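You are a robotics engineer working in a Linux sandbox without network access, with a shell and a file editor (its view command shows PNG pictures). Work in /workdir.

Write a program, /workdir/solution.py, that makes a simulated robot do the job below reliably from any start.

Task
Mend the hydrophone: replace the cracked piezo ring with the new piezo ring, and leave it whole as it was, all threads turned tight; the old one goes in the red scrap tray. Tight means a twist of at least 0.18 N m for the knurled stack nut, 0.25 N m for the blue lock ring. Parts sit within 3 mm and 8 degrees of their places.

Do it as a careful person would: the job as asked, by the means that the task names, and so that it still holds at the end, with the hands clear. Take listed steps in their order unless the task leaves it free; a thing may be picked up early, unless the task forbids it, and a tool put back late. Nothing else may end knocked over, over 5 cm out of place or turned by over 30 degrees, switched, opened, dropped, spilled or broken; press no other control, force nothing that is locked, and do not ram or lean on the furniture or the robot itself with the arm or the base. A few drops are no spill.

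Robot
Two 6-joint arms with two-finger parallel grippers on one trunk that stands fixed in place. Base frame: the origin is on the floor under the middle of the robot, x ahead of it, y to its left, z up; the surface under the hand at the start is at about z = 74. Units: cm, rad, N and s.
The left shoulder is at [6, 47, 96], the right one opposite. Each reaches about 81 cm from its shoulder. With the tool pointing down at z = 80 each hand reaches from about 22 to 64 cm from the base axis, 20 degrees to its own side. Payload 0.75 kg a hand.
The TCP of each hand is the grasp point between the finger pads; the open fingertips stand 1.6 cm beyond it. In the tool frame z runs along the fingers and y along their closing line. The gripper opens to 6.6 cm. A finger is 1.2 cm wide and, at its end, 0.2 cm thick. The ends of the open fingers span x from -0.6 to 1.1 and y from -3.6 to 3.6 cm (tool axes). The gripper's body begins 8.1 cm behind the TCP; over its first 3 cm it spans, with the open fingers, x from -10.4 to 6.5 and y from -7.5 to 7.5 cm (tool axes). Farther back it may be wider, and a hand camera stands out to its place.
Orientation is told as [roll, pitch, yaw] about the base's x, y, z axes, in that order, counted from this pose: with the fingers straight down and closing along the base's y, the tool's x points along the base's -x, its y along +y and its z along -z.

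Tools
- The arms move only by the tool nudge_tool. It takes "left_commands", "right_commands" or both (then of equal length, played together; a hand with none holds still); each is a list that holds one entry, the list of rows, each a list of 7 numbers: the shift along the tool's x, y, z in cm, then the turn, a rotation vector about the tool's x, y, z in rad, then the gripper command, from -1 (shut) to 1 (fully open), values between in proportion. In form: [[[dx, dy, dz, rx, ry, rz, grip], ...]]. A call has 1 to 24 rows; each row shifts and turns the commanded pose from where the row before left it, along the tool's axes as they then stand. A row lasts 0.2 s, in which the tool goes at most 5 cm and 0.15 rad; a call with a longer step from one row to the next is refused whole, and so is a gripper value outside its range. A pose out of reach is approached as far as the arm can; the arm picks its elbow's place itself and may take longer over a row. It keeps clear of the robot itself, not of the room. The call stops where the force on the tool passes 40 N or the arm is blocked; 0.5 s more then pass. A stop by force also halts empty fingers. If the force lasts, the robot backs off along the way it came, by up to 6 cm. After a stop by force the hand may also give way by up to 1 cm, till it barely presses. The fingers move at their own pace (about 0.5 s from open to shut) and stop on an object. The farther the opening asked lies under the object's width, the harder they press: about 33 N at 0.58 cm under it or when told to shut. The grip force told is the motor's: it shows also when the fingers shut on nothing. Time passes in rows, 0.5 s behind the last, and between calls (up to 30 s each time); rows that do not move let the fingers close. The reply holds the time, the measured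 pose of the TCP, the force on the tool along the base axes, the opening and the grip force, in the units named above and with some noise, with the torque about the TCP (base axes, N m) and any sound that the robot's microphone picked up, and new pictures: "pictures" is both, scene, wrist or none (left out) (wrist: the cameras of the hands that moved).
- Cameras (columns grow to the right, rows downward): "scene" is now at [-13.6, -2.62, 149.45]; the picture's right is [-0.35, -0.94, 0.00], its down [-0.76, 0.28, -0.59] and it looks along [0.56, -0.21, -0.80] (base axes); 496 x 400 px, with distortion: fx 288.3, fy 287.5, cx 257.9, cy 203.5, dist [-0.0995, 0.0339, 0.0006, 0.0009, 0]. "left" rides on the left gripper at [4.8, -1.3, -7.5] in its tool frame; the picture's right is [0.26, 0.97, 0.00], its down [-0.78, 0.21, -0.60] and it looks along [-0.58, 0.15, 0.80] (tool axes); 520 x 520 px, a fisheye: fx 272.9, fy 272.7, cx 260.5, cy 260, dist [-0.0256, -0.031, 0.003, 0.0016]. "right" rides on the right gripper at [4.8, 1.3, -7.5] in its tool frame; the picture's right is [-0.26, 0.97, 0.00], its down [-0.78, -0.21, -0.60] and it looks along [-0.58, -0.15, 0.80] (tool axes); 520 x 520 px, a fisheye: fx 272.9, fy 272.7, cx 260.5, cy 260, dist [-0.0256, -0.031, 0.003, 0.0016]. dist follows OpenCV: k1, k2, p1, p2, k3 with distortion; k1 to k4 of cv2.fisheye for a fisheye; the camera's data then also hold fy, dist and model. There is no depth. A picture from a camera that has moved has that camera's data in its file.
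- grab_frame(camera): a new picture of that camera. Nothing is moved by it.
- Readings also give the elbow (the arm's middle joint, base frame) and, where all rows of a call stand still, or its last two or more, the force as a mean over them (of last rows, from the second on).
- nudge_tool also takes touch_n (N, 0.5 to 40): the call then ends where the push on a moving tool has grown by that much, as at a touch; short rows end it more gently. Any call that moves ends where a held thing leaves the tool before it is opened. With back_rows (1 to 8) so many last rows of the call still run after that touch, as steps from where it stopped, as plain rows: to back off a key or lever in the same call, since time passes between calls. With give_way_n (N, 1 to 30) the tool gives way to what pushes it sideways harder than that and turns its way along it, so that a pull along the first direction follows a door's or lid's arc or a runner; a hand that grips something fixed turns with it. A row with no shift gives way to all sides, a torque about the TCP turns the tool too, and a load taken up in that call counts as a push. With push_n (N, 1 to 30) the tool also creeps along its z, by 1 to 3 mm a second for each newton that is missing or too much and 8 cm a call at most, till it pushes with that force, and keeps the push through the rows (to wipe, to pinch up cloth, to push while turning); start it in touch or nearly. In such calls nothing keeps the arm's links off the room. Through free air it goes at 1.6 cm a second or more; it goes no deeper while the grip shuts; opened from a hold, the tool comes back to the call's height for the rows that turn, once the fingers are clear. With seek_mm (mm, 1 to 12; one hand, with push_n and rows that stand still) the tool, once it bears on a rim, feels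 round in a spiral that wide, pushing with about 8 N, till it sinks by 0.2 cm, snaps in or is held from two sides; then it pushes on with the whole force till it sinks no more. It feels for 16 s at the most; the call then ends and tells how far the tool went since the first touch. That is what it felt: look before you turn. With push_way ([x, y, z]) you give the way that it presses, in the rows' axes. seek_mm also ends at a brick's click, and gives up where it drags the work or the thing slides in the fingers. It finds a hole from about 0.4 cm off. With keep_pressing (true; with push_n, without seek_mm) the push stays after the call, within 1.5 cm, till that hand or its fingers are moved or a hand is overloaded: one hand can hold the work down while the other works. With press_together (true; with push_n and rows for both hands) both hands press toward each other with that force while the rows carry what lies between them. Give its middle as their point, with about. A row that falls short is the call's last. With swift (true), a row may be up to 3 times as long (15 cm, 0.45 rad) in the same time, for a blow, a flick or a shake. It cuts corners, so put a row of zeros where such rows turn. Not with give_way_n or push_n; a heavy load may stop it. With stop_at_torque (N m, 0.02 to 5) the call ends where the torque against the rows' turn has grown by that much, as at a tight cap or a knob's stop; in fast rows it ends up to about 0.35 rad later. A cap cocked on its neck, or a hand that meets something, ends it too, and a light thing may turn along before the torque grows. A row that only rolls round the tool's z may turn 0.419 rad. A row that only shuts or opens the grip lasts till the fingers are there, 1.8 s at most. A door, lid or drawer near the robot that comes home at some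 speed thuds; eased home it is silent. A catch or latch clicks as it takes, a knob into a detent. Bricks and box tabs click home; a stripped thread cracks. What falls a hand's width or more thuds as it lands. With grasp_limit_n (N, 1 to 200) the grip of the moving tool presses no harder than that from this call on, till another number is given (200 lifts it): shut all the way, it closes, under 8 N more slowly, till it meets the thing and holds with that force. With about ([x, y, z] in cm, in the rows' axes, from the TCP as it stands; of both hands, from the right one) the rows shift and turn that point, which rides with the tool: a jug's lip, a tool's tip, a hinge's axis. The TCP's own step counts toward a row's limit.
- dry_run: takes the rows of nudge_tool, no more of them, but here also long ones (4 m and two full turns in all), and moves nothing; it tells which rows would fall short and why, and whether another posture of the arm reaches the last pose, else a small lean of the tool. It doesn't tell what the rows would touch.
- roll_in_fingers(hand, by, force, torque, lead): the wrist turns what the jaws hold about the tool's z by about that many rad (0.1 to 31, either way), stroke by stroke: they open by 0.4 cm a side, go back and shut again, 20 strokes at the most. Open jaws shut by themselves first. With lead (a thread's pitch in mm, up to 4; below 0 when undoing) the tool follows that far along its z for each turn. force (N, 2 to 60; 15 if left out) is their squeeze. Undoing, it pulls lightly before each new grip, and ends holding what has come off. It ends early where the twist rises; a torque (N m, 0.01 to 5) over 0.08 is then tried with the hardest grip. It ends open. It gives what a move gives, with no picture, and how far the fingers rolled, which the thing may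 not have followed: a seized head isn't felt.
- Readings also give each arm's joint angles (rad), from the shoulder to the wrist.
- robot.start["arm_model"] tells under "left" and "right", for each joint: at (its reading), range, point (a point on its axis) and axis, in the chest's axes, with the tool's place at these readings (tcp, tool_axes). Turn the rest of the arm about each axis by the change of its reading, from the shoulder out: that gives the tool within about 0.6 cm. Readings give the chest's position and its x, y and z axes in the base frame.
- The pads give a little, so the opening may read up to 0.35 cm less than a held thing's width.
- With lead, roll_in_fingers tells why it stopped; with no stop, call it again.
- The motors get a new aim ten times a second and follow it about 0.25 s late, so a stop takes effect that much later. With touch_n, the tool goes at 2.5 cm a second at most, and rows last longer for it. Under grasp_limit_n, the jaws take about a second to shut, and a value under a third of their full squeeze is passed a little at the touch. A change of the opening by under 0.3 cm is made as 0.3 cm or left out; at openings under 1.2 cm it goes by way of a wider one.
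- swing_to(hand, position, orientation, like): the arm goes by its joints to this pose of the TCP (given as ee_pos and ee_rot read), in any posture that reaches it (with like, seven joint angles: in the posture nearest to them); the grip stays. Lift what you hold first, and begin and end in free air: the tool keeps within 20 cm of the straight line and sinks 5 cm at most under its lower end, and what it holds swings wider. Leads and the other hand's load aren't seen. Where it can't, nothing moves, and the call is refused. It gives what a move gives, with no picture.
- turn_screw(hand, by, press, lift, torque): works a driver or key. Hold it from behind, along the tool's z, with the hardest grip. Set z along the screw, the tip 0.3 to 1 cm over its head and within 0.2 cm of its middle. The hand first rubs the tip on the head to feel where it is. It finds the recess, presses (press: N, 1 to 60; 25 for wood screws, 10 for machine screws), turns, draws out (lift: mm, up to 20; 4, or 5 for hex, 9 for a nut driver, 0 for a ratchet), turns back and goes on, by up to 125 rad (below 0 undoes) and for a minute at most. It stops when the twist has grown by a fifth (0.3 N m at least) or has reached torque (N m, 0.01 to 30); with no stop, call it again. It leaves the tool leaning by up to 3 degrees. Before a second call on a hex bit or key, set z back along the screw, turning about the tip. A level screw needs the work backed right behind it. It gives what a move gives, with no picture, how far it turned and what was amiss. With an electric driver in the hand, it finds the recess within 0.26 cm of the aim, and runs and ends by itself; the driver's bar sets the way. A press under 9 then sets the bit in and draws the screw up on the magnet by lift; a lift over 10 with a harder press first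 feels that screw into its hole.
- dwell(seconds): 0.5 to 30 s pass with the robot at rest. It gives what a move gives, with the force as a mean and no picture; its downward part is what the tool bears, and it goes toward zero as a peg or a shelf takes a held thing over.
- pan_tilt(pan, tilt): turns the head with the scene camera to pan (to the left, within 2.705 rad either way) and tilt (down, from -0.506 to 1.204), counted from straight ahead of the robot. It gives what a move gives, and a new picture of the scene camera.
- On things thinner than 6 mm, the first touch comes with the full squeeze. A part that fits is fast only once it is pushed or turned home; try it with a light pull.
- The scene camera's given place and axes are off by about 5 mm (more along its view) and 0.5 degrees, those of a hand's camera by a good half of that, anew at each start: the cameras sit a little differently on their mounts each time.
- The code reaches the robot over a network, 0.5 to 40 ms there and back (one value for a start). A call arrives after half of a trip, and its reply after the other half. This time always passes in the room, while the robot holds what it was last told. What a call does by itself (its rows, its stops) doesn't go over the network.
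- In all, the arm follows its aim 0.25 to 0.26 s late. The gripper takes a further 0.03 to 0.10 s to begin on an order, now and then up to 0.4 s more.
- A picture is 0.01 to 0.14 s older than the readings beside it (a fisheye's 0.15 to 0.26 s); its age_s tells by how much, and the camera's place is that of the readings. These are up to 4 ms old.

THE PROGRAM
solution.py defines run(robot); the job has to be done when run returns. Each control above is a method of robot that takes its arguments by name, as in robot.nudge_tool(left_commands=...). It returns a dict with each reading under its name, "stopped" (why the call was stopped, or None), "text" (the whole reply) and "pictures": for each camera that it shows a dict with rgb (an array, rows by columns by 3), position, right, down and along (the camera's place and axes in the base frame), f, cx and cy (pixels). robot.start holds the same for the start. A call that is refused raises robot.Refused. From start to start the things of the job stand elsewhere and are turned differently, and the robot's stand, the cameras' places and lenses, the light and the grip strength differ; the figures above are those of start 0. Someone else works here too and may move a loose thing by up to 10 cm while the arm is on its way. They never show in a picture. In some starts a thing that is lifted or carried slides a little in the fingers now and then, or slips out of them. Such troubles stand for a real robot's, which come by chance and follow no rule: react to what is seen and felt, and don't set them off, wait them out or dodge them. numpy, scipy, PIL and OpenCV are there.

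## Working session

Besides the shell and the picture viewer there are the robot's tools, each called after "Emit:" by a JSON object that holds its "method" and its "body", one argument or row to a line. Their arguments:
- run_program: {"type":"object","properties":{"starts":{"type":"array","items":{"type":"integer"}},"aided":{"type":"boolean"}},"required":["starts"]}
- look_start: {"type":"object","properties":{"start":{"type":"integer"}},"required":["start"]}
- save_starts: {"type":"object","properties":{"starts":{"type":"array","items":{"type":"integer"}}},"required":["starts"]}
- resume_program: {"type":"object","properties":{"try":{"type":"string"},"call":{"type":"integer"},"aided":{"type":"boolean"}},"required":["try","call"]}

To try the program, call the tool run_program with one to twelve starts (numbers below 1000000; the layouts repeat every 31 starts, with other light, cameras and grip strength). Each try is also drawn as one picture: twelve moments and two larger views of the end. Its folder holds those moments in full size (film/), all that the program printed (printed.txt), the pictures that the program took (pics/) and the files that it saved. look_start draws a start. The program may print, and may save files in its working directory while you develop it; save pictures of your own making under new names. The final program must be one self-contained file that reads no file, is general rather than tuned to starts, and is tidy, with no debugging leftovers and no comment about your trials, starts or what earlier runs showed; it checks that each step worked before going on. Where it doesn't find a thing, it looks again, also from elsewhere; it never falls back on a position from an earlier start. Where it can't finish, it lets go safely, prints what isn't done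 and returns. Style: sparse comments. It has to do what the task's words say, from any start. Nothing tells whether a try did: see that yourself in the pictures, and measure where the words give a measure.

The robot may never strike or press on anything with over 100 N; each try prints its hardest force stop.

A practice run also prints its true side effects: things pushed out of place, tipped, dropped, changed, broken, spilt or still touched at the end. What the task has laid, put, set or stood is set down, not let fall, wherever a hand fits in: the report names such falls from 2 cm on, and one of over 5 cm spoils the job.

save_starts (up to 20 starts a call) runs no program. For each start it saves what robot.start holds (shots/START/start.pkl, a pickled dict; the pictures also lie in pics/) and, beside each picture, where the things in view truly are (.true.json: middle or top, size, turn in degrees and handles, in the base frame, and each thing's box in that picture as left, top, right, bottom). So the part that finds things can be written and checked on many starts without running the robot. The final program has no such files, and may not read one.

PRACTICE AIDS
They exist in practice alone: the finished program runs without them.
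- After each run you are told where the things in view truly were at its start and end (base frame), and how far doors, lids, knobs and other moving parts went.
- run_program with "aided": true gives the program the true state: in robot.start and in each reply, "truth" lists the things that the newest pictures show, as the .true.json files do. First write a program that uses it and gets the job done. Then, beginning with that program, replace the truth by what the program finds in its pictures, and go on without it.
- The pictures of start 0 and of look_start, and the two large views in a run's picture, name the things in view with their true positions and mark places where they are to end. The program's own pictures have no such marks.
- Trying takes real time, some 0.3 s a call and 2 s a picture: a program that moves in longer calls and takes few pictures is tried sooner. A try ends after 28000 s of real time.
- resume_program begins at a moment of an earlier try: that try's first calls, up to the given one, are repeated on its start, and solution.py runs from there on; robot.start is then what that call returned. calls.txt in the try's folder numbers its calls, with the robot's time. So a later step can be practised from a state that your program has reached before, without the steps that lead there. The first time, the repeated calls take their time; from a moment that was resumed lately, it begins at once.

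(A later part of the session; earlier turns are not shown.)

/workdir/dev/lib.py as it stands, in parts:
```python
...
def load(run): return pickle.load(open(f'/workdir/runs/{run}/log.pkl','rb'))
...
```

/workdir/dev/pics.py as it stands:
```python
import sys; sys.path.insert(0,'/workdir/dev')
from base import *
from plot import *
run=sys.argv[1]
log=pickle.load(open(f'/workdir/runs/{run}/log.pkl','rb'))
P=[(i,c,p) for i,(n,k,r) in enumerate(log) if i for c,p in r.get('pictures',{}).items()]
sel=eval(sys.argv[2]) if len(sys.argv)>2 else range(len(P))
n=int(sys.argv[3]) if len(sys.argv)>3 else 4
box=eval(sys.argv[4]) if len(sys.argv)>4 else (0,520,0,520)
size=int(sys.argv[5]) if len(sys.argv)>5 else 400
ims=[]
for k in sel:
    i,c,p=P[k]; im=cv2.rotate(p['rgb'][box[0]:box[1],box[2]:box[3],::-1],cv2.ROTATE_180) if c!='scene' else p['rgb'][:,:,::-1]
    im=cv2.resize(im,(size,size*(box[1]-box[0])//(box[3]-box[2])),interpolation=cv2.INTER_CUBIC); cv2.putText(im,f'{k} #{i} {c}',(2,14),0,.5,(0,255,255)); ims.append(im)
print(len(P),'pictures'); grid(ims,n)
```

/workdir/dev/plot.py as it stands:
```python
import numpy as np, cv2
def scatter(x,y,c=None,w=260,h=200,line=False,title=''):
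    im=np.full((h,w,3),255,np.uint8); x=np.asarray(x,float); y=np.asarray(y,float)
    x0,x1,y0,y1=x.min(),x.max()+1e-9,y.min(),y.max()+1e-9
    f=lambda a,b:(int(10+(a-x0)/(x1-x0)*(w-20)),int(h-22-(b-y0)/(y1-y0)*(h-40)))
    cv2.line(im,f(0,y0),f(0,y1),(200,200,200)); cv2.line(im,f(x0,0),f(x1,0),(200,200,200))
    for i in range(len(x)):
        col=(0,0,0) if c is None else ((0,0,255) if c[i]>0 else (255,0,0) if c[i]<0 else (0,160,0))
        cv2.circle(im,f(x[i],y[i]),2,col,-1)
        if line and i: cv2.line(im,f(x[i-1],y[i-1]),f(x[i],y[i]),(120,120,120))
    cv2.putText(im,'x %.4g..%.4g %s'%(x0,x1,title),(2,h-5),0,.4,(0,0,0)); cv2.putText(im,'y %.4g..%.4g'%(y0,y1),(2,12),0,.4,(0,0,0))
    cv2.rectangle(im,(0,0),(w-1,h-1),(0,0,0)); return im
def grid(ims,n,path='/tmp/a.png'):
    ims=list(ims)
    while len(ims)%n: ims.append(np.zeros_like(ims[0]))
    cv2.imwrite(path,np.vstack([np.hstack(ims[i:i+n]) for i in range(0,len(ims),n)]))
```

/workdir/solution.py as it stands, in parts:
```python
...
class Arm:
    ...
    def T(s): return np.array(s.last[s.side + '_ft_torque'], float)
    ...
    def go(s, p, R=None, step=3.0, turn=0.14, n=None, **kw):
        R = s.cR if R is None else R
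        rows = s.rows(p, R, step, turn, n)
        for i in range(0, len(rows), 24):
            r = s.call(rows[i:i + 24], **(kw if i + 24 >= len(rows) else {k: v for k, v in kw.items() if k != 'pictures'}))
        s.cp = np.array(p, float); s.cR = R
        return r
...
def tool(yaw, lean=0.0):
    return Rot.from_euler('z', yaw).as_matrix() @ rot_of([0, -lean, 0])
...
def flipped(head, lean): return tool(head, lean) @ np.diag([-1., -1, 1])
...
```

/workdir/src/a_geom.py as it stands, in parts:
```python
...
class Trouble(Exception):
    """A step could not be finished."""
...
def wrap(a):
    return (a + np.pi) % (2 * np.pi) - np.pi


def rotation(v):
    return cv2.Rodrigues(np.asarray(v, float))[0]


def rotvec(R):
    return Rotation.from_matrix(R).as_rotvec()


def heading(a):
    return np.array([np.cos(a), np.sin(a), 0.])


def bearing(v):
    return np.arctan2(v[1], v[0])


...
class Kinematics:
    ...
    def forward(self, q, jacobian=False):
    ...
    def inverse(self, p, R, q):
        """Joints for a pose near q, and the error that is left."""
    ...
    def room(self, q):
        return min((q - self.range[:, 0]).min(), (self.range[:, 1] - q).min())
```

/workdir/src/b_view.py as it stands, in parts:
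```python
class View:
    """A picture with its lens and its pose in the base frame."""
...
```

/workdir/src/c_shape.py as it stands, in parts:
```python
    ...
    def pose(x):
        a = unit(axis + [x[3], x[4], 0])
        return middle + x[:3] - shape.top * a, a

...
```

```bash
cd /workdir; cat > src/d_arm.py <<'E'


# How far each joint's command has to lead before friction lets the joint go.
PLAY = np.array([5.0, 11.5, 7.3, 2.5, 2.3, 4.8]) * 1e-3
OPENING = 6.6


class Link:
    """The robot, and its newest readings."""

    def __init__(self, robot):
        self.robot, self.reply = robot, robot.start

    def call(self, name, **arguments):
        try:
            reply = getattr(self.robot, name)(**arguments)
        except self.robot.Refused as refusal:
            raise Trouble(f'{name} was refused: {refusal}') from None
        if 'left_ee_pos' in reply:
            self.reply = reply
        return reply


class Arm:
    """One arm. Joints q are the motors' readings plus the offsets found by calibration."""

    def __init__(self, link, side):
        self.link, self.side = link, side
        self.kin = Kinematics(link.robot.start, side)
        self.offset = np.zeros(6)
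        self.sag = np.array([0, -0.006, 0, 0, 0, 0])
        self.opening = OPENING
        self.solved = (None, None)
        self.aim = self.motors - self.sag
        picture = link.robot.start['pictures'][side]
        p, R = self.read_pose()
        self.eye, self.gaze = (View(picture).p - p) @ R, R.T @ View(picture).R

    def reading(self, name):
        return self.link.reply[f'{self.side}_{name}']

    def read_pose(self):
        return np.array(self.reading('ee_pos')), Rotation.from_euler('xyz', self.reading('ee_rot')).as_matrix() @ DOWN

    @property
    def motors(self):
        """The joint readings are coarse; the tool's reading refines them."""
        if self.solved[0] != self.link.reply['t']:
            coarse = np.array(self.reading('joint angles'))[self.kin.used]
            self.solved = self.link.reply['t'], self.kin.inverse(*self.read_pose(), coarse)[0]
        return self.solved[1]

    @property
    def q(self):
        return self.motors + self.offset

    @property
    def p(self):
        return self.kin.forward(self.q)[0]

    @property
    def R(self):
        return self.kin.forward(self.q)[1]

    @property
    def width(self):
        return self.reading('grip_width')

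    def solve(self, p, R, near=None, room=0.04):
        """Joints for a pose, or None. Without near, the usual elbow-up posture with the wrist bent down."""
        if near is None:
            facing = bearing(p - 20 * R[:, 2] - self.kin.shoulder)
            near = np.array([facing, 0.5, 1.3, 0, 1.2, 0])
            for _ in range(2):
                near[5] += rotvec(self.kin.forward(near)[1].T @ R)[2]
            q, miss = self.kin.inverse(p, R, near)
            q[5] = wrap(q[5])
            miss += q[4] < 0.2
        else:
            q, miss = self.kin.inverse(p, R, near)
        return q if miss < 0.02 and self.kin.room(q - self.offset) > room else None

    def line(self, p, R, step=3., start=None):
        """Joints along the straight way to a pose."""
        q = self.q if start is None else start
        p0, R0 = self.kin.forward(q)
        turn, way = rotvec(R0.T @ R), []
        for s in np.linspace(0, 1, 2 + int(max(norm(p - p0) / step, norm(turn) / 0.12)))[1:]:
            q = self.solve(p0 + s * (p - p0), R0 @ rotation(s * turn), q, room=0.01)
            if q is None:
                raise Trouble(f'the {self.side} hand cannot reach {np.round(p, 1)}')
            way.append(q)
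        return way

    def send(self, aims, **options):
        """Command these motor angles in turn; the last rows carry the options."""
        rows, grip = [], float(np.clip(2 * self.opening / OPENING - 1, -1, 1))
        p0, R0 = self.kin.forward(self.aim)
        for aim in aims:
            p, R = self.kin.forward(aim)
            turn = rotvec(R0.T @ R)
            rolls = norm(turn[:2]) < 1e-7
            turn[:2] *= not rolls
            n = 1 + int(max(norm(p - p0) / 4.9, norm(turn) / (0.41 if rolls else 0.148)))
            rows += [[*((p - p0) @ R0 @ rotation(turn * i / n) / n).tolist(), *(turn / n).tolist(), grip]
                     for i in range(n)]
            p0, R0 = p, R
        for i in range(0, len(rows), 24):
            reply = self.link.call('nudge_tool', **{f'{self.side}_commands': [rows[i:i + 24]]}, **options)
            if reply['stopped']:
                self.aim = self.motors
                return reply
        self.aim = aims[-1]
        return reply

    def follow(self, way, **options):
        """Take the joints along a way, leading each by its play."""
        rest, aim, aims = self.motors, self.aim, []
        for q in way:
            q = q - self.offset
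            lead = np.sign(q - rest) * (np.abs(q - rest) > 8e-4)
            if not aims:
                aims.append(np.where(lead, rest + self.sag + 0.9 * lead * PLAY, aim))
            rest, aim = np.where(lead, q, rest), np.where(lead, q + self.sag + lead * PLAY, aim)
            aims.append(aim)
        return self.send(aims, **options)

    def shift(self, p, R=None, step=3., **options):
        way = self.line(p, self.R if R is None else R, step)
        before = way[-2] if len(way) > 1 else self.q
        way.insert(-1, way[-1] + 0.3 * (before - way[-1]))
        return self.follow(way, **options)

    def settle(self, p, R, within=0.1):
        """Reach a pose in free air, learning how the joints sag."""
        for _ in range(4):
            goal, before = self.line(p, R)[-1], self.q
            if self.shift(p, R, step=1.)['stopped']:
                raise Trouble(f'the {self.side} hand met something at {np.round(self.p, 1)}')
            self.sag = self.sag + 0.6 * (goal - self.q) * (np.abs(goal - before) > 8e-4)
            if norm(self.p - p) < within:
                break

    def relax(self, **options):
        """Aim at the middle of the play, where the joints hold best."""
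        return self.send([self.motors + self.sag], **options)

    def jaws(self, opening, limit=None):
        self.opening = opening
        self.send([self.aim], **({} if limit is None else {'grasp_limit_n': limit}))
        return self.width

    def travel(self, q):
        """To other joints in free air: the tool goes straight and turns as the joints do."""
        start, way = self.q, []
        p0, p1 = self.p, self.kin.forward(q)[0]
        for s in np.linspace(0, 1, 2 + int(max(norm(p1 - p0) / 4, np.abs(q - start).max() / 0.12)))[1:]:
            between = start + s * (q - start)
            straight = self.solve(p0 + s * (p1 - p0), self.kin.forward(between)[1], between)
            way.append(between if straight is None else straight)
        if self.follow(way)['stopped'] or np.abs(self.q - q).max() > 0.1:
            raise Trouble(f'the {self.side} arm was stopped at {np.round(self.p, 1)}')

    def look(self):
        view = View(self.relax(pictures='wrist')['pictures'][self.side])
        view.motors, view.width = self.motors, self.width
        return self.posed(view)

    def posed(self, view):
        p, R = self.kin.forward(view.motors + self.offset)
        view.p, view.R, view.hand = p + R @ self.eye, R @ self.gaze, (p, R, view.width)
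        return view
E
cat > dev/wrap.py <<'E'


import pickle, time, traceback, sys
np.set_printoptions(precision=3, suppress=True, linewidth=200)
DBG = open('dbg.txt', 'w')
def dbg(*a): print(*a, file=DBG, flush=True)
class Logged:
    def __init__(s, robot):
        s._r = robot; s.start = robot.start; s.Refused = robot.Refused; s.log = [('start', {}, robot.start)]
    def __getattr__(s, name):
        f = getattr(s._r, name)
        def g(**kw):
            r = f(**kw); s.log.append((name, kw, r))
            if r.get('stopped') or r.get('heard'): dbg('   #%d' % (len(s.log) - 1), r.get('stopped'), r.get('heard'))
            return r
        return g
    def save(s): pickle.dump(s.log, open('log.pkl', 'wb'))
def truths(r): return {t['name']: t for t in r.get('truth', []) if 'centre' in t}
E
cat > dev/f1.py <<'E'
def run(robot):
    robot = Logged(robot); link = Link(robot); T = truths(robot.start)
    arms = [Arm(link, s) for s in ('left', 'right')]
    rng = np.random.default_rng(1)
    try:
        for a in arms:
            home = a.q.copy()
            for name, top in (('yellow guard cage', 86.6), ('piezo ring', 75.4)):
                c = T[name]['centre']
                if gap(c, a.kin.shoulder) > 53.5: continue
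                b = bearing(np.array(c) - a.kin.shoulder)
                other = arms[a is arms[0]]
                o = other.kin.shoulder; s = np.sign(o[1])
                other.travel(other.solve(np.array([38, s * 42, 100.]), tool(0)))
                a.travel(a.solve(at(c, 98), tool(b)))
                for z, yaw, w, d in ((6, 0, 6.6, 0), (6, 1.5, 5.2, 0), (6, 2.8, 4, 0), (6, -1.5, 3, 0), (6, -2.8, 6.6, 0), (4, 0, 6.6, 0), (4, 1.5, 4.6, 0), (4, -1.5, 6.6, 0), (10, 0, 2, 2), (10, 1, 1.3, 3), (7, -.6, 6.6, -2.5), (15, 0.3, 6.6, 0)):
                    a.opening = w
                    a.travel(a.solve(at(c, top + z) + d * heading(b + yaw), tool(b + yaw)))
                    v = a.look(); dbg(a.side, name, a.p, a.q, a.width)
                for i in range(8):
                    p = at(c, top + 6) + rng.normal(size=3) * [1, .2][i % 2]; out = []
                    a.settle(p, tool(b)); out.append((a.p - p) * 10)
                    for k in range(3):
                        q = a.q; P, R, J = a.kin.forward(q, True); e = p - P
                        dq = np.linalg.lstsq(J[:2, 3:5], e[:2], rcond=None)[0]; q = q.copy(); q[3:5] += dq
                        a.follow([q]); out.append((a.p - p) * 10)
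                    a.relax(); out.append((a.p - p) * 10)
                    dbg(*[o.round(1) for o in out], (a.sag * 1e3).round(1))
                a.shift(at(c, 98))
            a.opening = 6.6
    finally:
        robot.save()
E
cat src/*.py dev/wrap.py dev/f1.py > solution.py; python3 - <<'E'
import sys; sys.path.insert(0,'dev')
from lib import *
class Rb: start=start(10)
l=Link(Rb); 
for s in ('left','right'):
    a=Arm(l,s); print(a.q,a.eye,rotvec(a.gaze)); y=1 if s=='left' else -1
    for yaw in (0,1.5,2.8,-2.8): print(a.solve(np.array([40,y*10,90.]),tool(yaw-y*.83)))
    print(a.solve(np.array([40,-y*13,76.]),flipped(-y*rad(32),rad(44))))
E
```

```text
[0.942 0.463 1.191 0.001 1.511 0.936] [ 4.796 -1.314 -7.37 ] [-0.544 -0.419  1.263]
[ 0.827  0.576  1.264 -0.     1.303 -0.003]
[0.827 0.575 1.265 0.001 1.302 1.496]
[0.828 0.575 1.265 0.    1.301 2.797]
[ 0.828  0.575  1.265 -0.     1.301 -2.803]
[ 1.171  1.152  0.846 -0.762  0.617 -2.013]
[ 0.668 -0.028  1.479  0.001  1.711  0.664] [ 4.845  1.285 -7.409] [-0.449 -0.584  1.759]
[ 0.828  0.576  1.263  0.     1.303 -0.003]
[ 0.828  0.576  1.264 -0.001  1.302 -1.503]
[ 0.828  0.575  1.264 -0.     1.301 -2.803]
[0.828 0.576 1.264 0.    1.301 2.797]
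[ 1.171  1.152  0.845 -0.762  0.618 -2.014]
```

Emit:
{"method": "run_program", "body": {
  "starts": [10,13,4,19],
  "aided": true
}}

```text
start 10: the program ran to its end; ended at 240 s after 167 calls; force stops 0; side effects: none; picture: runs/024_start10/film.png
truly, at the start (base frame, cm): hydrophone body middle [47.0, -14.2, 79.5], turned -44.0 degrees; piezo ring middle [36.4, 11.8, 74.7], turned -16.0 degrees; yellow guard cage middle [46.5, -14.8, 82.7], turned -44.0 degrees; black hydrophone cap middle [46.5, -14.8, 82.3], turned -44.0 degrees; blue lock ring middle [46.5, -14.8, 78.9], turned -44.0 degrees; red scrap tray top [46.4, 0.0, 74.4], turned 96.0 degrees; red scrap tray middle [46.4, 0.0, 75.2], turned 96.0 degrees; yellow jack plug middle [33.1, 31.9, 74.7], turned 177.0 degrees; red jack plug middle [36.8, 31.9, 74.7], turned 177.0 degrees; white jack plug middle [29.4, 31.9, 74.7], turned 177.0 degrees; blue jack plug middle [40.5, 31.9, 74.7], turned 177.0 degrees; green jack plug middle [44.2, 31.9, 74.7], turned 177.0 degrees; microphone foot middle [31.1, -37.9, 76.4], turned -80.0 degrees; microphone foot middle [38.1, -37.9, 76.4], turned -105.0 degrees; microphone foot middle [45.1, -37.9, 76.4], turned -65.0 degrees; pink piezo washer middle [31.1, -46.1, 74.4], turned -90.0 degrees
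truly, at the end (base frame, cm): hydrophone body middle [47.0, -14.2, 79.5], turned -44.0 degrees; piezo ring middle [36.4, 11.8, 74.7], turned -16.0 degrees; yellow guard cage middle [46.5, -14.8, 82.7], turned -44.0 degrees; black hydrophone cap middle [46.5, -14.8, 82.3], turned -44.0 degrees; blue lock ring middle [46.5, -14.8, 78.9], turned -44.0 degrees; red scrap tray top [46.4, 0.0, 74.4], turned 96.0 degrees; red jack plug middle [36.8, 31.9, 74.7], turned 177.0 degrees; blue jack plug middle [40.5, 31.9, 74.7], turned 177.0 degrees; red scrap tray middle [46.4, 0.0, 75.2], turned 96.0 degrees; yellow jack plug middle [33.1, 31.9, 74.7], turned 177.0 degrees; green jack plug middle [44.2, 31.9, 74.7], turned 177.0 degrees; white jack plug middle [29.4, 31.9, 74.7], turned 177.0 degrees; hydrophone leaflet middle [71.9, -9.2, 87.3], turned -88.0 degrees; microphone foot middle [45.1, -37.9, 76.4], turned -65.0 degrees; microphone foot middle [38.1, -37.9, 76.4], turned -105.0 degrees; microphone foot middle [31.1, -37.9, 76.4], turned -80.0 degrees

start 13: the program ran to its end; ended at 239 s after 168 calls; force stops 0; side effects: none; picture: runs/024_start13/film.png
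truly, at the start (base frame, cm): hydrophone body middle [45.4, -16.8, 79.5], turned -6.0 degrees; piezo ring middle [40.4, 6.3, 74.7], turned 157.0 degrees; yellow guard cage middle [45.3, -17.5, 82.7], turned -6.0 degrees; black hydrophone cap middle [45.3, -17.5, 82.3], turned -6.0 degrees; blue lock ring middle [45.3, -17.5, 78.9], turned -6.0 degrees; red scrap tray top [55.7, -5.1, 74.4], turned 173.0 degrees; yellow jack plug middle [33.1, 16.9, 74.7], turned 177.0 degrees; red jack plug middle [36.8, 16.9, 74.7], turned 177.0 degrees; white jack plug middle [29.4, 16.9, 74.7], turned 177.0 degrees; blue jack plug middle [40.5, 16.9, 74.7], turned 177.0 degrees; green jack plug middle [44.2, 16.9, 74.7], turned 177.0 degrees; red scrap tray middle [55.7, -5.1, 75.2], turned 173.0 degrees; microphone foot middle [38.1, -52.9, 76.4], turned -105.0 degrees; microphone foot middle [45.1, -52.9, 76.4], turned -65.0 degrees; microphone foot middle [31.1, -52.9, 76.4], turned -80.0 degrees; pink piezo washer middle [38.1, -61.1, 74.4], turned -90.0 degrees
truly, at the end (base frame, cm): hydrophone body middle [45.4, -16.8, 79.5], turned -6.0 degrees; piezo ring middle [40.4, 6.3, 74.7], turned 157.0 degrees; yellow guard cage middle [45.3, -17.5, 82.7], turned -6.0 degrees; black hydrophone cap middle [45.3, -17.5, 82.3], turned -6.0 degrees; blue lock ring middle [45.3, -17.5, 78.9], turned -6.0 degrees; red scrap tray top [55.7, -5.1, 74.4], turned 173.0 degrees; red scrap tray middle [55.7, -5.1, 75.2], turned 173.0 degrees; hydrophone leaflet middle [74.4, -13.8, 87.3], turned -94.0 degrees; red jack plug middle [36.8, 16.9, 74.7], turned 177.0 degrees; blue jack plug middle [40.5, 16.9, 74.7], turned 177.0 degrees; yellow jack plug middle [33.1, 16.9, 74.7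], turned 177.0 degrees; green jack plug middle [44.2, 16.9, 74.7], turned 177.0 degrees; white jack plug middle [29.4, 16.9, 74.7], turned 177.0 degrees; patch chart middle [76.5, 40.5, 87.3], turned -90.0 degrees; microphone foot middle [45.1, -52.9, 76.4], turned -65.0 degrees; microphone foot middle [38.1, -52.9, 76.4], turned -105.0 degrees

start 4: the program ran to its end; ended at 122 s after 86 calls; force stops 0; side effects: none; picture: runs/024_start4/film.png
truly, at the start (base frame, cm): hydrophone body middle [37.8, 8.5, 79.5], turned -102.0 degrees; piezo ring middle [50.9, 2.1, 74.7], turned -35.0 degrees; yellow guard cage middle [37.1, 8.7, 82.7], turned -102.0 degrees; black hydrophone cap middle [37.1, 8.7, 82.3], turned -102.0 degrees; blue lock ring middle [37.1, 8.7, 78.9], turned -102.0 degrees; red scrap tray top [42.4, -5.7, 74.4], turned -95.0 degrees; red scrap tray middle [42.4, -5.7, 75.2], turned -95.0 degrees; blue jack plug middle [40.5, 26.9, 74.7], turned 177.0 degrees; red jack plug middle [36.8, 26.9, 74.7], turned 177.0 degrees; green jack plug middle [44.2, 26.9, 74.7], turned 177.0 degrees; yellow jack plug middle [33.1, 26.9, 74.7], turned 177.0 degrees; white jack plug middle [29.4, 26.9, 74.7], turned 177.0 degrees; hydrophone leaflet middle [70.7, 2.3, 87.3], turned -99.0 degrees; microphone foot middle [31.1, -42.9, 76.4], turned -80.0 degrees; microphone foot middle [38.1, -42.9, 76.4], turned -105.0 degrees; microphone foot middle [45.1, -42.9, 76.4], turned -65.0 degrees
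truly, at the end (base frame, cm): hydrophone body middle [37.8, 8.5, 79.5], turned -102.0 degrees; piezo ring middle [50.9, 2.1, 74.7], turned -35.0 degrees; yellow guard cage middle [37.1, 8.7, 82.7], turned -102.0 degrees; black hydrophone cap middle [37.1, 8.7, 82.3], turned -102.0 degrees; blue lock ring middle [37.1, 8.7, 78.9], turned -102.0 degrees; red scrap tray top [42.4, -5.7, 74.4], turned -95.0 degrees; microphone foot middle [38.1, -42.9, 76.4], turned -105.0 degrees; microphone foot middle [31.1, -42.9, 76.4], turned -80.0 degrees; microphone foot middle [45.1, -42.9, 76.4], turned -65.0 degrees; pink piezo washer middle [38.1, -51.1, 74.4], turned -90.0 degrees; red scrap tray middle [42.4, -5.7, 75.2], turned -95.0 degrees; pink piezo washer middle [31.1, -51.1, 74.4], turned -90.0 degrees; pink piezo washer middle [45.1, -51.1, 74.4], turned -90.0 degrees; red jack plug middle [36.8, 26.9, 74.7], turned 177.0 degrees; blue jack plug middle [40.5, 26.9, 74.7], turned 177.0 degrees; yellow jack plug middle [33.1, 26.9, 74.7], turned 177.0 degrees

start 19: the program ran to its end; ended at 117 s after 83 calls; force stops 0; side effects: none; picture: runs/024_start19/film.png
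truly, at the start (base frame, cm): hydrophone body middle [53.3, -13.9, 79.5], turned -129.0 degrees; piezo ring middle [45.1, -14.3, 74.7], turned -9.0 degrees; yellow guard cage middle [52.7, -13.4, 82.7], turned -129.0 degrees; black hydrophone cap middle [52.7, -13.4, 82.3], turned -129.0 degrees; blue lock ring middle [52.7, -13.4, 78.9], turned -129.0 degrees; red scrap tray top [55.6, 3.9, 74.4], turned -77.0 degrees; white jack plug middle [29.4, 16.9, 74.7], turned 177.0 degrees; yellow jack plug middle [33.1, 16.9, 74.7], turned 177.0 degrees; red jack plug middle [36.8, 16.9, 74.7], turned 177.0 degrees; blue jack plug middle [40.5, 16.9, 74.7], turned 177.0 degrees; green jack plug middle [44.2, 16.9, 74.7], turned 177.0 degrees; microphone foot middle [38.1, -52.9, 76.4], turned -105.0 degrees; microphone foot middle [45.1, -52.9, 76.4], turned -65.0 degrees; hydrophone leaflet middle [75.4, -21.6, 87.3], turned -93.0 degrees; microphone foot middle [31.1, -52.9, 76.4], turned -80.0 degrees; red scrap tray middle [55.6, 3.9, 75.2], turned -77.0 degrees
truly, at the end (base frame, cm): hydrophone body middle [53.2, -14.2, 79.5], turned -103.0 degrees; piezo ring middle [45.1, -14.3, 74.7], turned -9.0 degrees; yellow guard cage middle [52.5, -14.0, 82.7], turned -103.0 degrees; black hydrophone cap middle [52.5, -14.0, 82.3], turned -103.0 degrees; blue lock ring middle [52.5, -14.0, 78.9], turned -103.0 degrees; red scrap tray top [55.6, 3.9, 74.4], turned -77.0 degrees; red scrap tray middle [55.6, 3.9, 75.2], turned -77.0 degrees; hydrophone leaflet middle [75.4, -21.6, 87.3], turned -93.0 degrees; red jack plug middle [36.8, 16.9, 74.7], turned 177.0 degrees; blue jack plug middle [40.5, 16.9, 74.7], turned 177.0 degrees; yellow jack plug middle [33.1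, 16.9, 74.7], turned 177.0 degrees; green jack plug middle [44.2, 16.9, 74.7], turned 177.0 degrees; white jack plug middle [29.4, 16.9, 74.7], turned 177.0 degrees; patch chart middle [76.5, 40.5, 87.3], turned -90.0 degrees
```

```bash
cd /workdir; grep -v "cage\|ring" runs/024_start10/dbg.txt;  grep -v "cage\|ring" runs/024_start4/dbg.txt; grep "cage" runs/024_start4/dbg.txt; head -8 runs/024_start4/calls.txt
```

```text
[-0.6 -0.  -0.7] [-0.7 -0.  -0.6] [-0.8 -0.  -0.5] [-0.9 -0.1 -0.5] [-0.1 -0.6 -0.4] [ 2.2 -1.   0.8 -3.1  1.4  3.5]
[ 0.9 -0.2 -0.4] [ 0.7 -0.3 -0.4] [-0.2 -0.9 -0.4] [-0.6 -0.  -0.3] [-0.9  0.2 -0.2] [ 2.1  0.7  4.  -2.3  0.8  2.1]
[ 0.7 -0.4  1. ] [-0.3 -1.5  0.9] [ 0.2 -0.5  0.9] [-0.1 -0.1  0.9] [-0.6  0.3  1. ] [ 0.8 -1.2  2.6 -2.3  1.1  0.7]
[-0.5 -0.8 -0.4] [ 0.9 -1.2 -0.2] [-1.5  1.2  0.1] [-0.8  0.6  0.1] [-0.1  0.1  0.3] [ 0.4  2.4 -4.4 -2.4  8.8  2.9]
[-0.  -0.8 -0.5] [-1.6  1.8 -0.2] [-0.6  1.4 -0.6] [-0.6  0.6 -0.4] [-0.5  0.2 -0.3] [-0.6 -0.  -1.  -1.7  6.   0.9]
[ 0.3 -0.6  0.5] [ 0.4 -0.8  0.8] [ 0.7 -1.3  2.3] [ 0.8 -1.3  2.5] [ 1.3 -1.1  2.6] [ 0.8 -1.4  1.2 -3.1  0.1  3.6]
[ 0.2 -0.3  0.1] [-0.8  0.6 -0.4] [ 0.   0.5 -0.5] [ 1.4 -1.7 -0.6] [ 1.7 -2.2 -0.9] [ 0.2 -1.6  1.9 -1.6  0.2  0.2]
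[-0.3 -0.1  0.4] [ 1.1 -1.5  1.2] [ 0.2 -0.6  1.2] [-0.4  0.   1.1] [-0.7  0.8  1. ] [ 1.   0.8 -4.3 -1.6  6.2  1.8]
[-0.5 -0.3 -1.6] [0.8 0.7 1.1] [-0.9 -0.2  1. ] [-1.  -0.1  1. ] [-0.3 -1.4  1.2] [-2.1 -5.2  5.   0.  -4.  -2.3]
[0.9 0.2 1.7] [-0.7 -0.7 -0.8] [-0.3  0.2 -0.7] [ 1.6 -0.2 -0.6] [ 1.5 -0.4 -0.5] [ -2.4  -6.5  13.9   1.2 -11.4   2. ]
[ 0.4 -0.1 -0.7] [ 0.3  0.3 -0.7] [ 0.3  0.4 -0.6] [-0.2  1.5 -0.7] [ 0.2  1.8 -0.6] [ -0.7  -7.9  12.9   1.2 -11.9   1.7]
[0.4 0.4 0.1] [0.5 0.1 3. ] [0.8 0.6 3.2] [0.9 0.9 3.3] [1.7 1.  3.5] [ -0.8 -11.5  11.6   1.2 -11.5  -2.3]
[0.6 0.3 0.2] [-0.9 -1.   0.1] [-0.3 -0.1  0.4] [0.4 0.2 0.3] [ 0.8  0.6 -0.8] [ -1.5 -10.6  10.6   3.6  -8.2   0.8]
[ 0.1 -0.   0.9] [0.1 0.2 0.7] [0.1 0.3 0.7] [0.2 0.3 0.7] [1.1 0.5 0.5] [ 0.5 -4.   7.3  0.5 -8.2  3. ]
[ 0.2 -0.2 -0.4] [ 0.2 -0.3 -0.4] [ 0.1 -0.4 -0.3] [ 0.  -0.5 -0.3] [ 0.7  0.1 -0.3] [ 0.4 -8.3  8.3  3.  -9.1 -1.7]
[ 0.8 -0.4 -0.2] [ 0.1 -0.6  0. ] [1.  0.9 0.1] [-0.8 -0.4  0.3] [ 0.5  0.4 -0.4] [-0.1 -7.5  9.   3.  -8.8  1.1]
[ 0.5  0.3 -0. ] [ 0.  -0.4 -0.8] [ 0.4  0.5 -1.6] [ 0.   0.8 -1.5] [ 0.1  0.6 -1.4] [-0.2 -7.6 12.1  8.6 -9.1 -3.8]
[ 0.3 -0.2 -0.2] [ 0.4 -0.5  0.3] [ 0.5 -0.8  0.3] [ 0.  -0.9  0.3] [ 0.  -1.   0.3] [ 1.  -3.5  4.   8.6 -7.9 -3.4]
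[-0.5 -0.  -0. ] [-0.3  1.3  0.2] [0.4 0.5 0.3] [0.3 0.8 0.4] [0.5 0.5 0.5] [ 0.5 -6.   7.3  8.  -5.6 -6.1]
[-0.2 -0.2  0.1] [0.9 0.5 0.4] [ 0.1 -0.8  0.1] [ 0.4 -0.6  0.1] [ 0.1 -0.3  0.1] [-0.7 -4.5  4.9  8.6 -6.6 -6.5]
[-0.2 -0.3  0.4] [ 0.2 -0.4 -0.2] [ 0.4 -0.6 -0.2] [ 0.5 -0.6 -0.3] [ 0.6  0.4 -0.3] [ 1.2 -5.5  8.1  8.6 -6.3 -5. ]
[ 0.   0.5 -0.3] [ 1.6 -1.1  0.2] [-0.3 -0.4  0.3] [-0.5  0.8  0.2] [-0.7  2.   0.3] [ 0.  -4.9  5.2  9.2 -6.4 -4.9]
[-0.3  0.1 -0.7] [ 0.6  1.  -0.9] [ 1.7 -0.9  0.1] [ 0.5  0.2 -0.1] [ 0.  -0.7 -1.7] [ -2.1 -12.3  13.7  11.  -12.4  -5.2]
[-0.  -0.2 -0.4] [-0.7  0.4 -0.3] [-0.  -0.3 -0.2] [-0.7  0.1 -0.2] [-0.6 -0.1 -0.1] [ 2.7 -5.9  5.7 12.2 -3.5  0.6]
left yellow guard cage [37.27  8.92 92.83] [ 0.891  0.518  1.264 -0.019  1.365  0.001] 6.59
left yellow guard cage [37.26  8.92 92.72] [ 0.891  0.516  1.272 -0.018  1.356  1.503] 5.18
left yellow guard cage [37.32  8.87 92.73] [ 0.89   0.518  1.268 -0.018  1.356  2.799] 4.0
left yellow guard cage [37.15  9.15 92.54] [ 0.889  0.517  1.277 -0.018  1.36  -1.493] 3.01
left yellow guard cage [37.38  8.77 92.82] [ 0.889  0.518  1.265 -0.015  1.353 -2.798] 6.59
left yellow guard cage [37.23  9.02 90.69] [ 0.889  0.532  1.314 -0.018  1.299 -0.001] 6.59
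left yellow guard cage [37.33  8.85 90.88] [ 0.89   0.532  1.307 -0.016  1.299  1.506] 4.61
left yellow guard cage [37.26  9.01 90.73] [ 0.889  0.533  1.311 -0.018  1.302 -1.5  ] 6.59
left yellow guard cage [38.41  7.43 96.72] [ 0.891  0.572  1.042 -0.016  1.532  0.003] 2.02
left yellow guard cage [40.17  9.21 96.8 ] [ 0.839  0.566  1.049 -0.009  1.534  0.945] 1.31
left yellow guard cage [37.13 11.46 93.89] [ 0.857  0.437  1.362 -0.015  1.347 -0.629] 6.59
left yellow guard cage [ 37.31   9.06 101.74] [ 0.888  0.49   1.013 -0.017  1.646  0.298] 6.59
1 2.6 s nudge_tool
2 5.4 s nudge_tool
3 6.6 s nudge_tool
4 7.4 s nudge_tool
5 10.8 s nudge_tool
6 11.6 s nudge_tool
7 14.5 s nudge_tool
8 15.3 s nudge_tool
```

```bash
cd /workdir; cut -c1-150 runs/023_start1/dbg.txt | head -8; cat > dev/an12.py <<'E'
from lib import *
L=load('024_start10')
class Rb: start=L[0][2]
l=Link(Rb); A={s:Arm(l,s) for s in ('left','right')}; cmd={s:A[s].kin.forward(A[s].aim) for s in A}; c={s:A[s].aim for s in A}; prev={s:A[s].motors for s in A}
for i,(n,k,r) in enumerate(L[1:],1):
    l.reply=r
    for s in A:
        if s+'_commands' in k:
            p,R=cmd[s]
            for row in k[s+'_commands'][0]: p=p+R@row[:3]; R=R@rotation(row[3:6])
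            cmd[s]=(p,R); c0=c[s]; c[s]=A[s].kin.inverse(p,R,A[s].motors)[0]; m=A[s].motors
            if 32<i<62: print(i,s[0],len(k[s+'_commands'][0]),'dc',((c[s]-c0)*1e3).round(1),'dq',((m-prev[s])*1e3).round(1),'c-q',((c[s]-m)*1e3).round(1))
            prev[s]=m
E
python3 dev/an12.py
```

```text
r [ 0.8  0.1 -0.2] [ 0.1 -0.8 -1.6] [ 0.6 -0.4 -1.7] [-1.2 -1.   0.5] [-1.3 -1.9  0.5] [-1.3 -1.8  0.6] [-1.3 -1.6  0.6]
r [ 1.5 -1.4 -1.2] [ 0.3  0.3 -1.8] [-0.2 -0.1 -1.5] [ 0.1 -0.1  0.7] [ 0.4 -0.5  0.8] [ 0.4 -0.6  0.8] [ 0.4 -0.6  0.9]
r [-1.3 -0.1  2.7] [-0.6  0.2  0.9] [-0.2  0.8  0.4] [-0.4  0.1  0.4] [-0.2  0.5  0.3] [-0.1  0.5  0.3] [-0.1  0.4  0.3]
r [ 2.4 -2.4 -4.3] [ 0.5 -0.8 -0.8] [-0.  -0.4  0.1] [0.6 1.2 1.9] [-0.3  1.1  2.1] [-0.4  1.2  2.1] [-0.4  1.2  2. ]
r [-1.   0.5 -0.8] [-0.7 -0.4 -1.1] [-0.4 -1.1 -0.9] [-0.5  0.2 -0.5] [-0.4 -1.   0.5] [ 0.  -1.   1.2] [ 0.  -1.2  1.3]
r [ 1.5 -1.1  1.7] [ 0.7 -0.7  0.5] [ 0.2  0.3 -0.5] [-0.1  0.  -0.5] [ 0.2 -1.1 -0.1] [ 0.4 -1.1 -0.1] [ 0.6 -1.   0. ]
r [-0.1 -1.8  0.8] [ 0.7  0.4 -0.2] [ 0.7  0.4 -1.1] [ 0.7 -1.1 -1. ] [0.9 0.2 1. ] [0.8 0.3 1.3] [0.9 0.6 1.9]
r [-1.6  2.5  0.5] [-1.   0.3  0.1] [0.7 0.4 2.4] [0.6 0.8 0.1] [ 1.1 -0.6 -0.2] [ 1.  -0.6 -0.1] [ 0.9 -0.7 -0.1]
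33 l 2 dc [-0.   0.  -0.  -1.3 -2.8 -0. ] dq [ 0.2 -0.4  0.3 -0.   0.1  0.2] c-q [  6.9 -11.7   6.9  -8.1  -2.8   8.6]
34 l 2 dc [-0.   0.  -0.  -0.4 -0.2 -0. ] dq [ 0.2 -0.4  0.3  0.   0.1  0.2] c-q [  6.8 -11.4   6.6  -8.6  -3.2   8.4]
35 l 2 dc [-0.   0.  -0.  -0.4 -0.2 -0. ] dq [ 0.3  0.  -0.   0.   0.   0.3] c-q [  6.5 -11.4   6.7  -9.   -3.4   8.1]
36 l 1 dc [-4.3 10.4 -5.9  5.9  4.8 -4.6] dq [-0.2  0.1 -0.6 -1.1 -3.5  0.4] c-q [ 2.4 -1.1  1.4 -2.   4.9  3.1]
37 l 3 dc [ 24.2  18.6 -12.7  -7.3   0.   25.3] dq [18.9  5.3 -7.3 -3.7  8.  16. ] c-q [ 7.6 12.2 -4.  -5.6 -3.1 12.5]
38 l 3 dc [ 0.   0.5 15.4 -0.  -7.8  2.5] dq [  4.7   0.8   3.3  -3.6 -11.1   6.7] c-q [ 3.  11.9  8.1 -1.9  0.2  8.2]
39 l 3 dc [ -9.7   1.   -0.    5.    7.5 -10.4] dq [-3.7  0.6  3.7  6.   3.7 -0. ] c-q [-3.1 12.3  4.4 -3.   4.1 -2.1]
40 l 3 dc [  0.    0.  -14.3  -5.7   0.4  -1.5] dq [-0.5  3.1 -8.1 -6.   2.  -1.1] c-q [-2.6  9.2 -1.9 -2.7  2.4 -2.5]
41 l 2 dc [ 0.   0.  -0.   6.1  4.4  0. ] dq [-0.4 -0.2  0.3  2.4 -0.1 -2.7] c-q [-2.2  9.4 -2.1  1.1  7.   0.2]
42 l 2 dc [ 0.  -0.   0.   1.1 -0.4  0. ] dq [ 0.2  0.7 -1.4  6.   2.6 -4.1] c-q [-2.4  8.6 -0.8 -3.8  4.   4.4]
43 l 2 dc [-0.  -0.   0.  -5.5  2.  -0. ] dq [ 1.1 -1.1  1.7 -4.8  2.4  0.8] c-q [-3.5  9.8 -2.5 -4.5  3.5  3.6]
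44 l 1 dc [ 5.6 -9.1  6.5  2.1 -2.7 -1.5] dq [ 0.2 -0.  -0.3 -0.   2.4  0.2] c-q [ 1.9  0.7  4.3 -2.3 -1.5  1.9]
45 l 3 dc [ -6.4 -32.1  33.1   0.  -12.5   8.4] dq [ -0.9 -14.5  21.2   2.5  -6.7   4.7] c-q [ -3.6 -16.9  16.3  -4.8  -7.4   5.6]
46 l 3 dc [ -1.1  -3.7   3.   -1.8  -3.5 -10. ] dq [ -0.9  -8.1  11.7  -2.4 -12.6   0.5] c-q [ -3.8 -12.5   7.6  -4.1   1.7  -4.9]
47 l 3 dc [ -0.   23.6 -18.6   0.    8.6  -1. ] dq [-1.5 -0.3  0.2  0.   0.1 -2.6] c-q [ -2.3  11.5 -11.3  -4.1  10.2  -3.3]
48 l 3 dc [ 9.3  1.3 -4.2 -0.   3.9  0. ] dq [  1.4   3.8 -13.4  -2.4  13.6  -1.3] c-q [ 5.6  9.  -2.1 -1.7  0.6 -2. ]
49 l 2 dc [ 0.   0.  -0.   3.3  6.5  0. ] dq [ 1.   0.7 -0.9  6.   0.2 -4.3] c-q [ 4.6  8.3 -1.2 -4.4  6.9  2.2]
50 l 2 dc [ 0.  -0.   0.  -7.9  1.1  0. ] dq [-0.1 -0.7  1.2 -6.   0.4 -0.8] c-q [ 4.7  9.  -2.4 -6.3  7.6  3. ]
51 l 2 dc [-0.   0.   0.   0.2 -1.7 -0. ] dq [-0.1  0.8 -1.5 -0.   4.7 -0.1] c-q [ 4.7  8.1 -0.9 -6.   1.2  3. ]
52 l 1 dc [-3.9 -9.3  3.5  3.7 -0.1 -2.4] dq [ 0.3 -0.3  0.1 -0.   3.2  1.3] c-q [ 0.5 -1.   2.6 -2.3 -2.1 -0.6]
53 l 3 dc [ -7.9  36.8 -40.3   4.2  -0.8  10.3] dq [ -3.9  19.9 -27.5   2.5  -4.4   2.8] c-q [ -3.5  15.9 -10.2  -0.6   1.5   6.9]
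54 l 3 dc [ 0.   3.4 -3.3 -0.   4.4  0.4] dq [-1.   5.2 -2.4  0.  -2.8 -1. ] c-q [ -2.5  14.1 -11.2  -0.6   8.7   8.3]
55 l 3 dc [ 9.9 -0.  -1.9 -0.   3.4  1.2] dq [ 3.2 -0.4 -0.1  1.2 -1.5  2.5] c-q [  4.3  14.5 -13.   -1.8  13.6   7. ]
56 l 2 dc [-0.   0.  -0.  -8.3 -1.2 -0. ] dq [ -0.4   5.3 -10.6  -3.6   9.3   1.5] c-q [ 4.7  9.2 -2.4 -6.5  3.1  5.5]
57 l 2 dc [-0.  -0.   0.   0.  15.4 -0. ] dq [ 0.5 -1.   0.8  0.  16.2  0.5] c-q [ 4.2 10.2 -3.2 -6.5  2.3  5. ]
58 l 2 dc [-0.   0.  -0.  -0.2 -5.3 -0. ] dq [ 0.1  1.4 -2.7 -1.2 -0.8  0.8] c-q [ 4.   8.8 -0.5 -5.5 -2.3  4.2]
59 l 1 dc [-3.7 -6.4 -3.9  3.2 11.1 -1.3] dq [ 0.4  0.3 -1.4 -2.4 -1.9  1.7] c-q [-0.1  2.1 -3.1 -0.  10.8  1.3]
60 l 4 dc [ 18.7 -15.4  40.    6.1 -44.3  17.4] dq [ 14.9  -0.8  28.3   4.8 -35.5  14.4] c-q [  3.8 -12.5   8.6   1.3   1.9   4.3]
61 l 2 dc [ 0.   0.  -0.  -8.6  9.3  0. ] dq [ 0.3 -2.8  4.  -3.4  9.8  2.1] c-q [ 3.6 -9.7  4.6 -4.   1.4  2.1]
```

```bash
cd /workdir; python3 dev/pics.py 024_start10 "[0,1,3,5,12,13,15,17]" 4 "(60,400,90,430)" 480
```

```text
24 pictures
```

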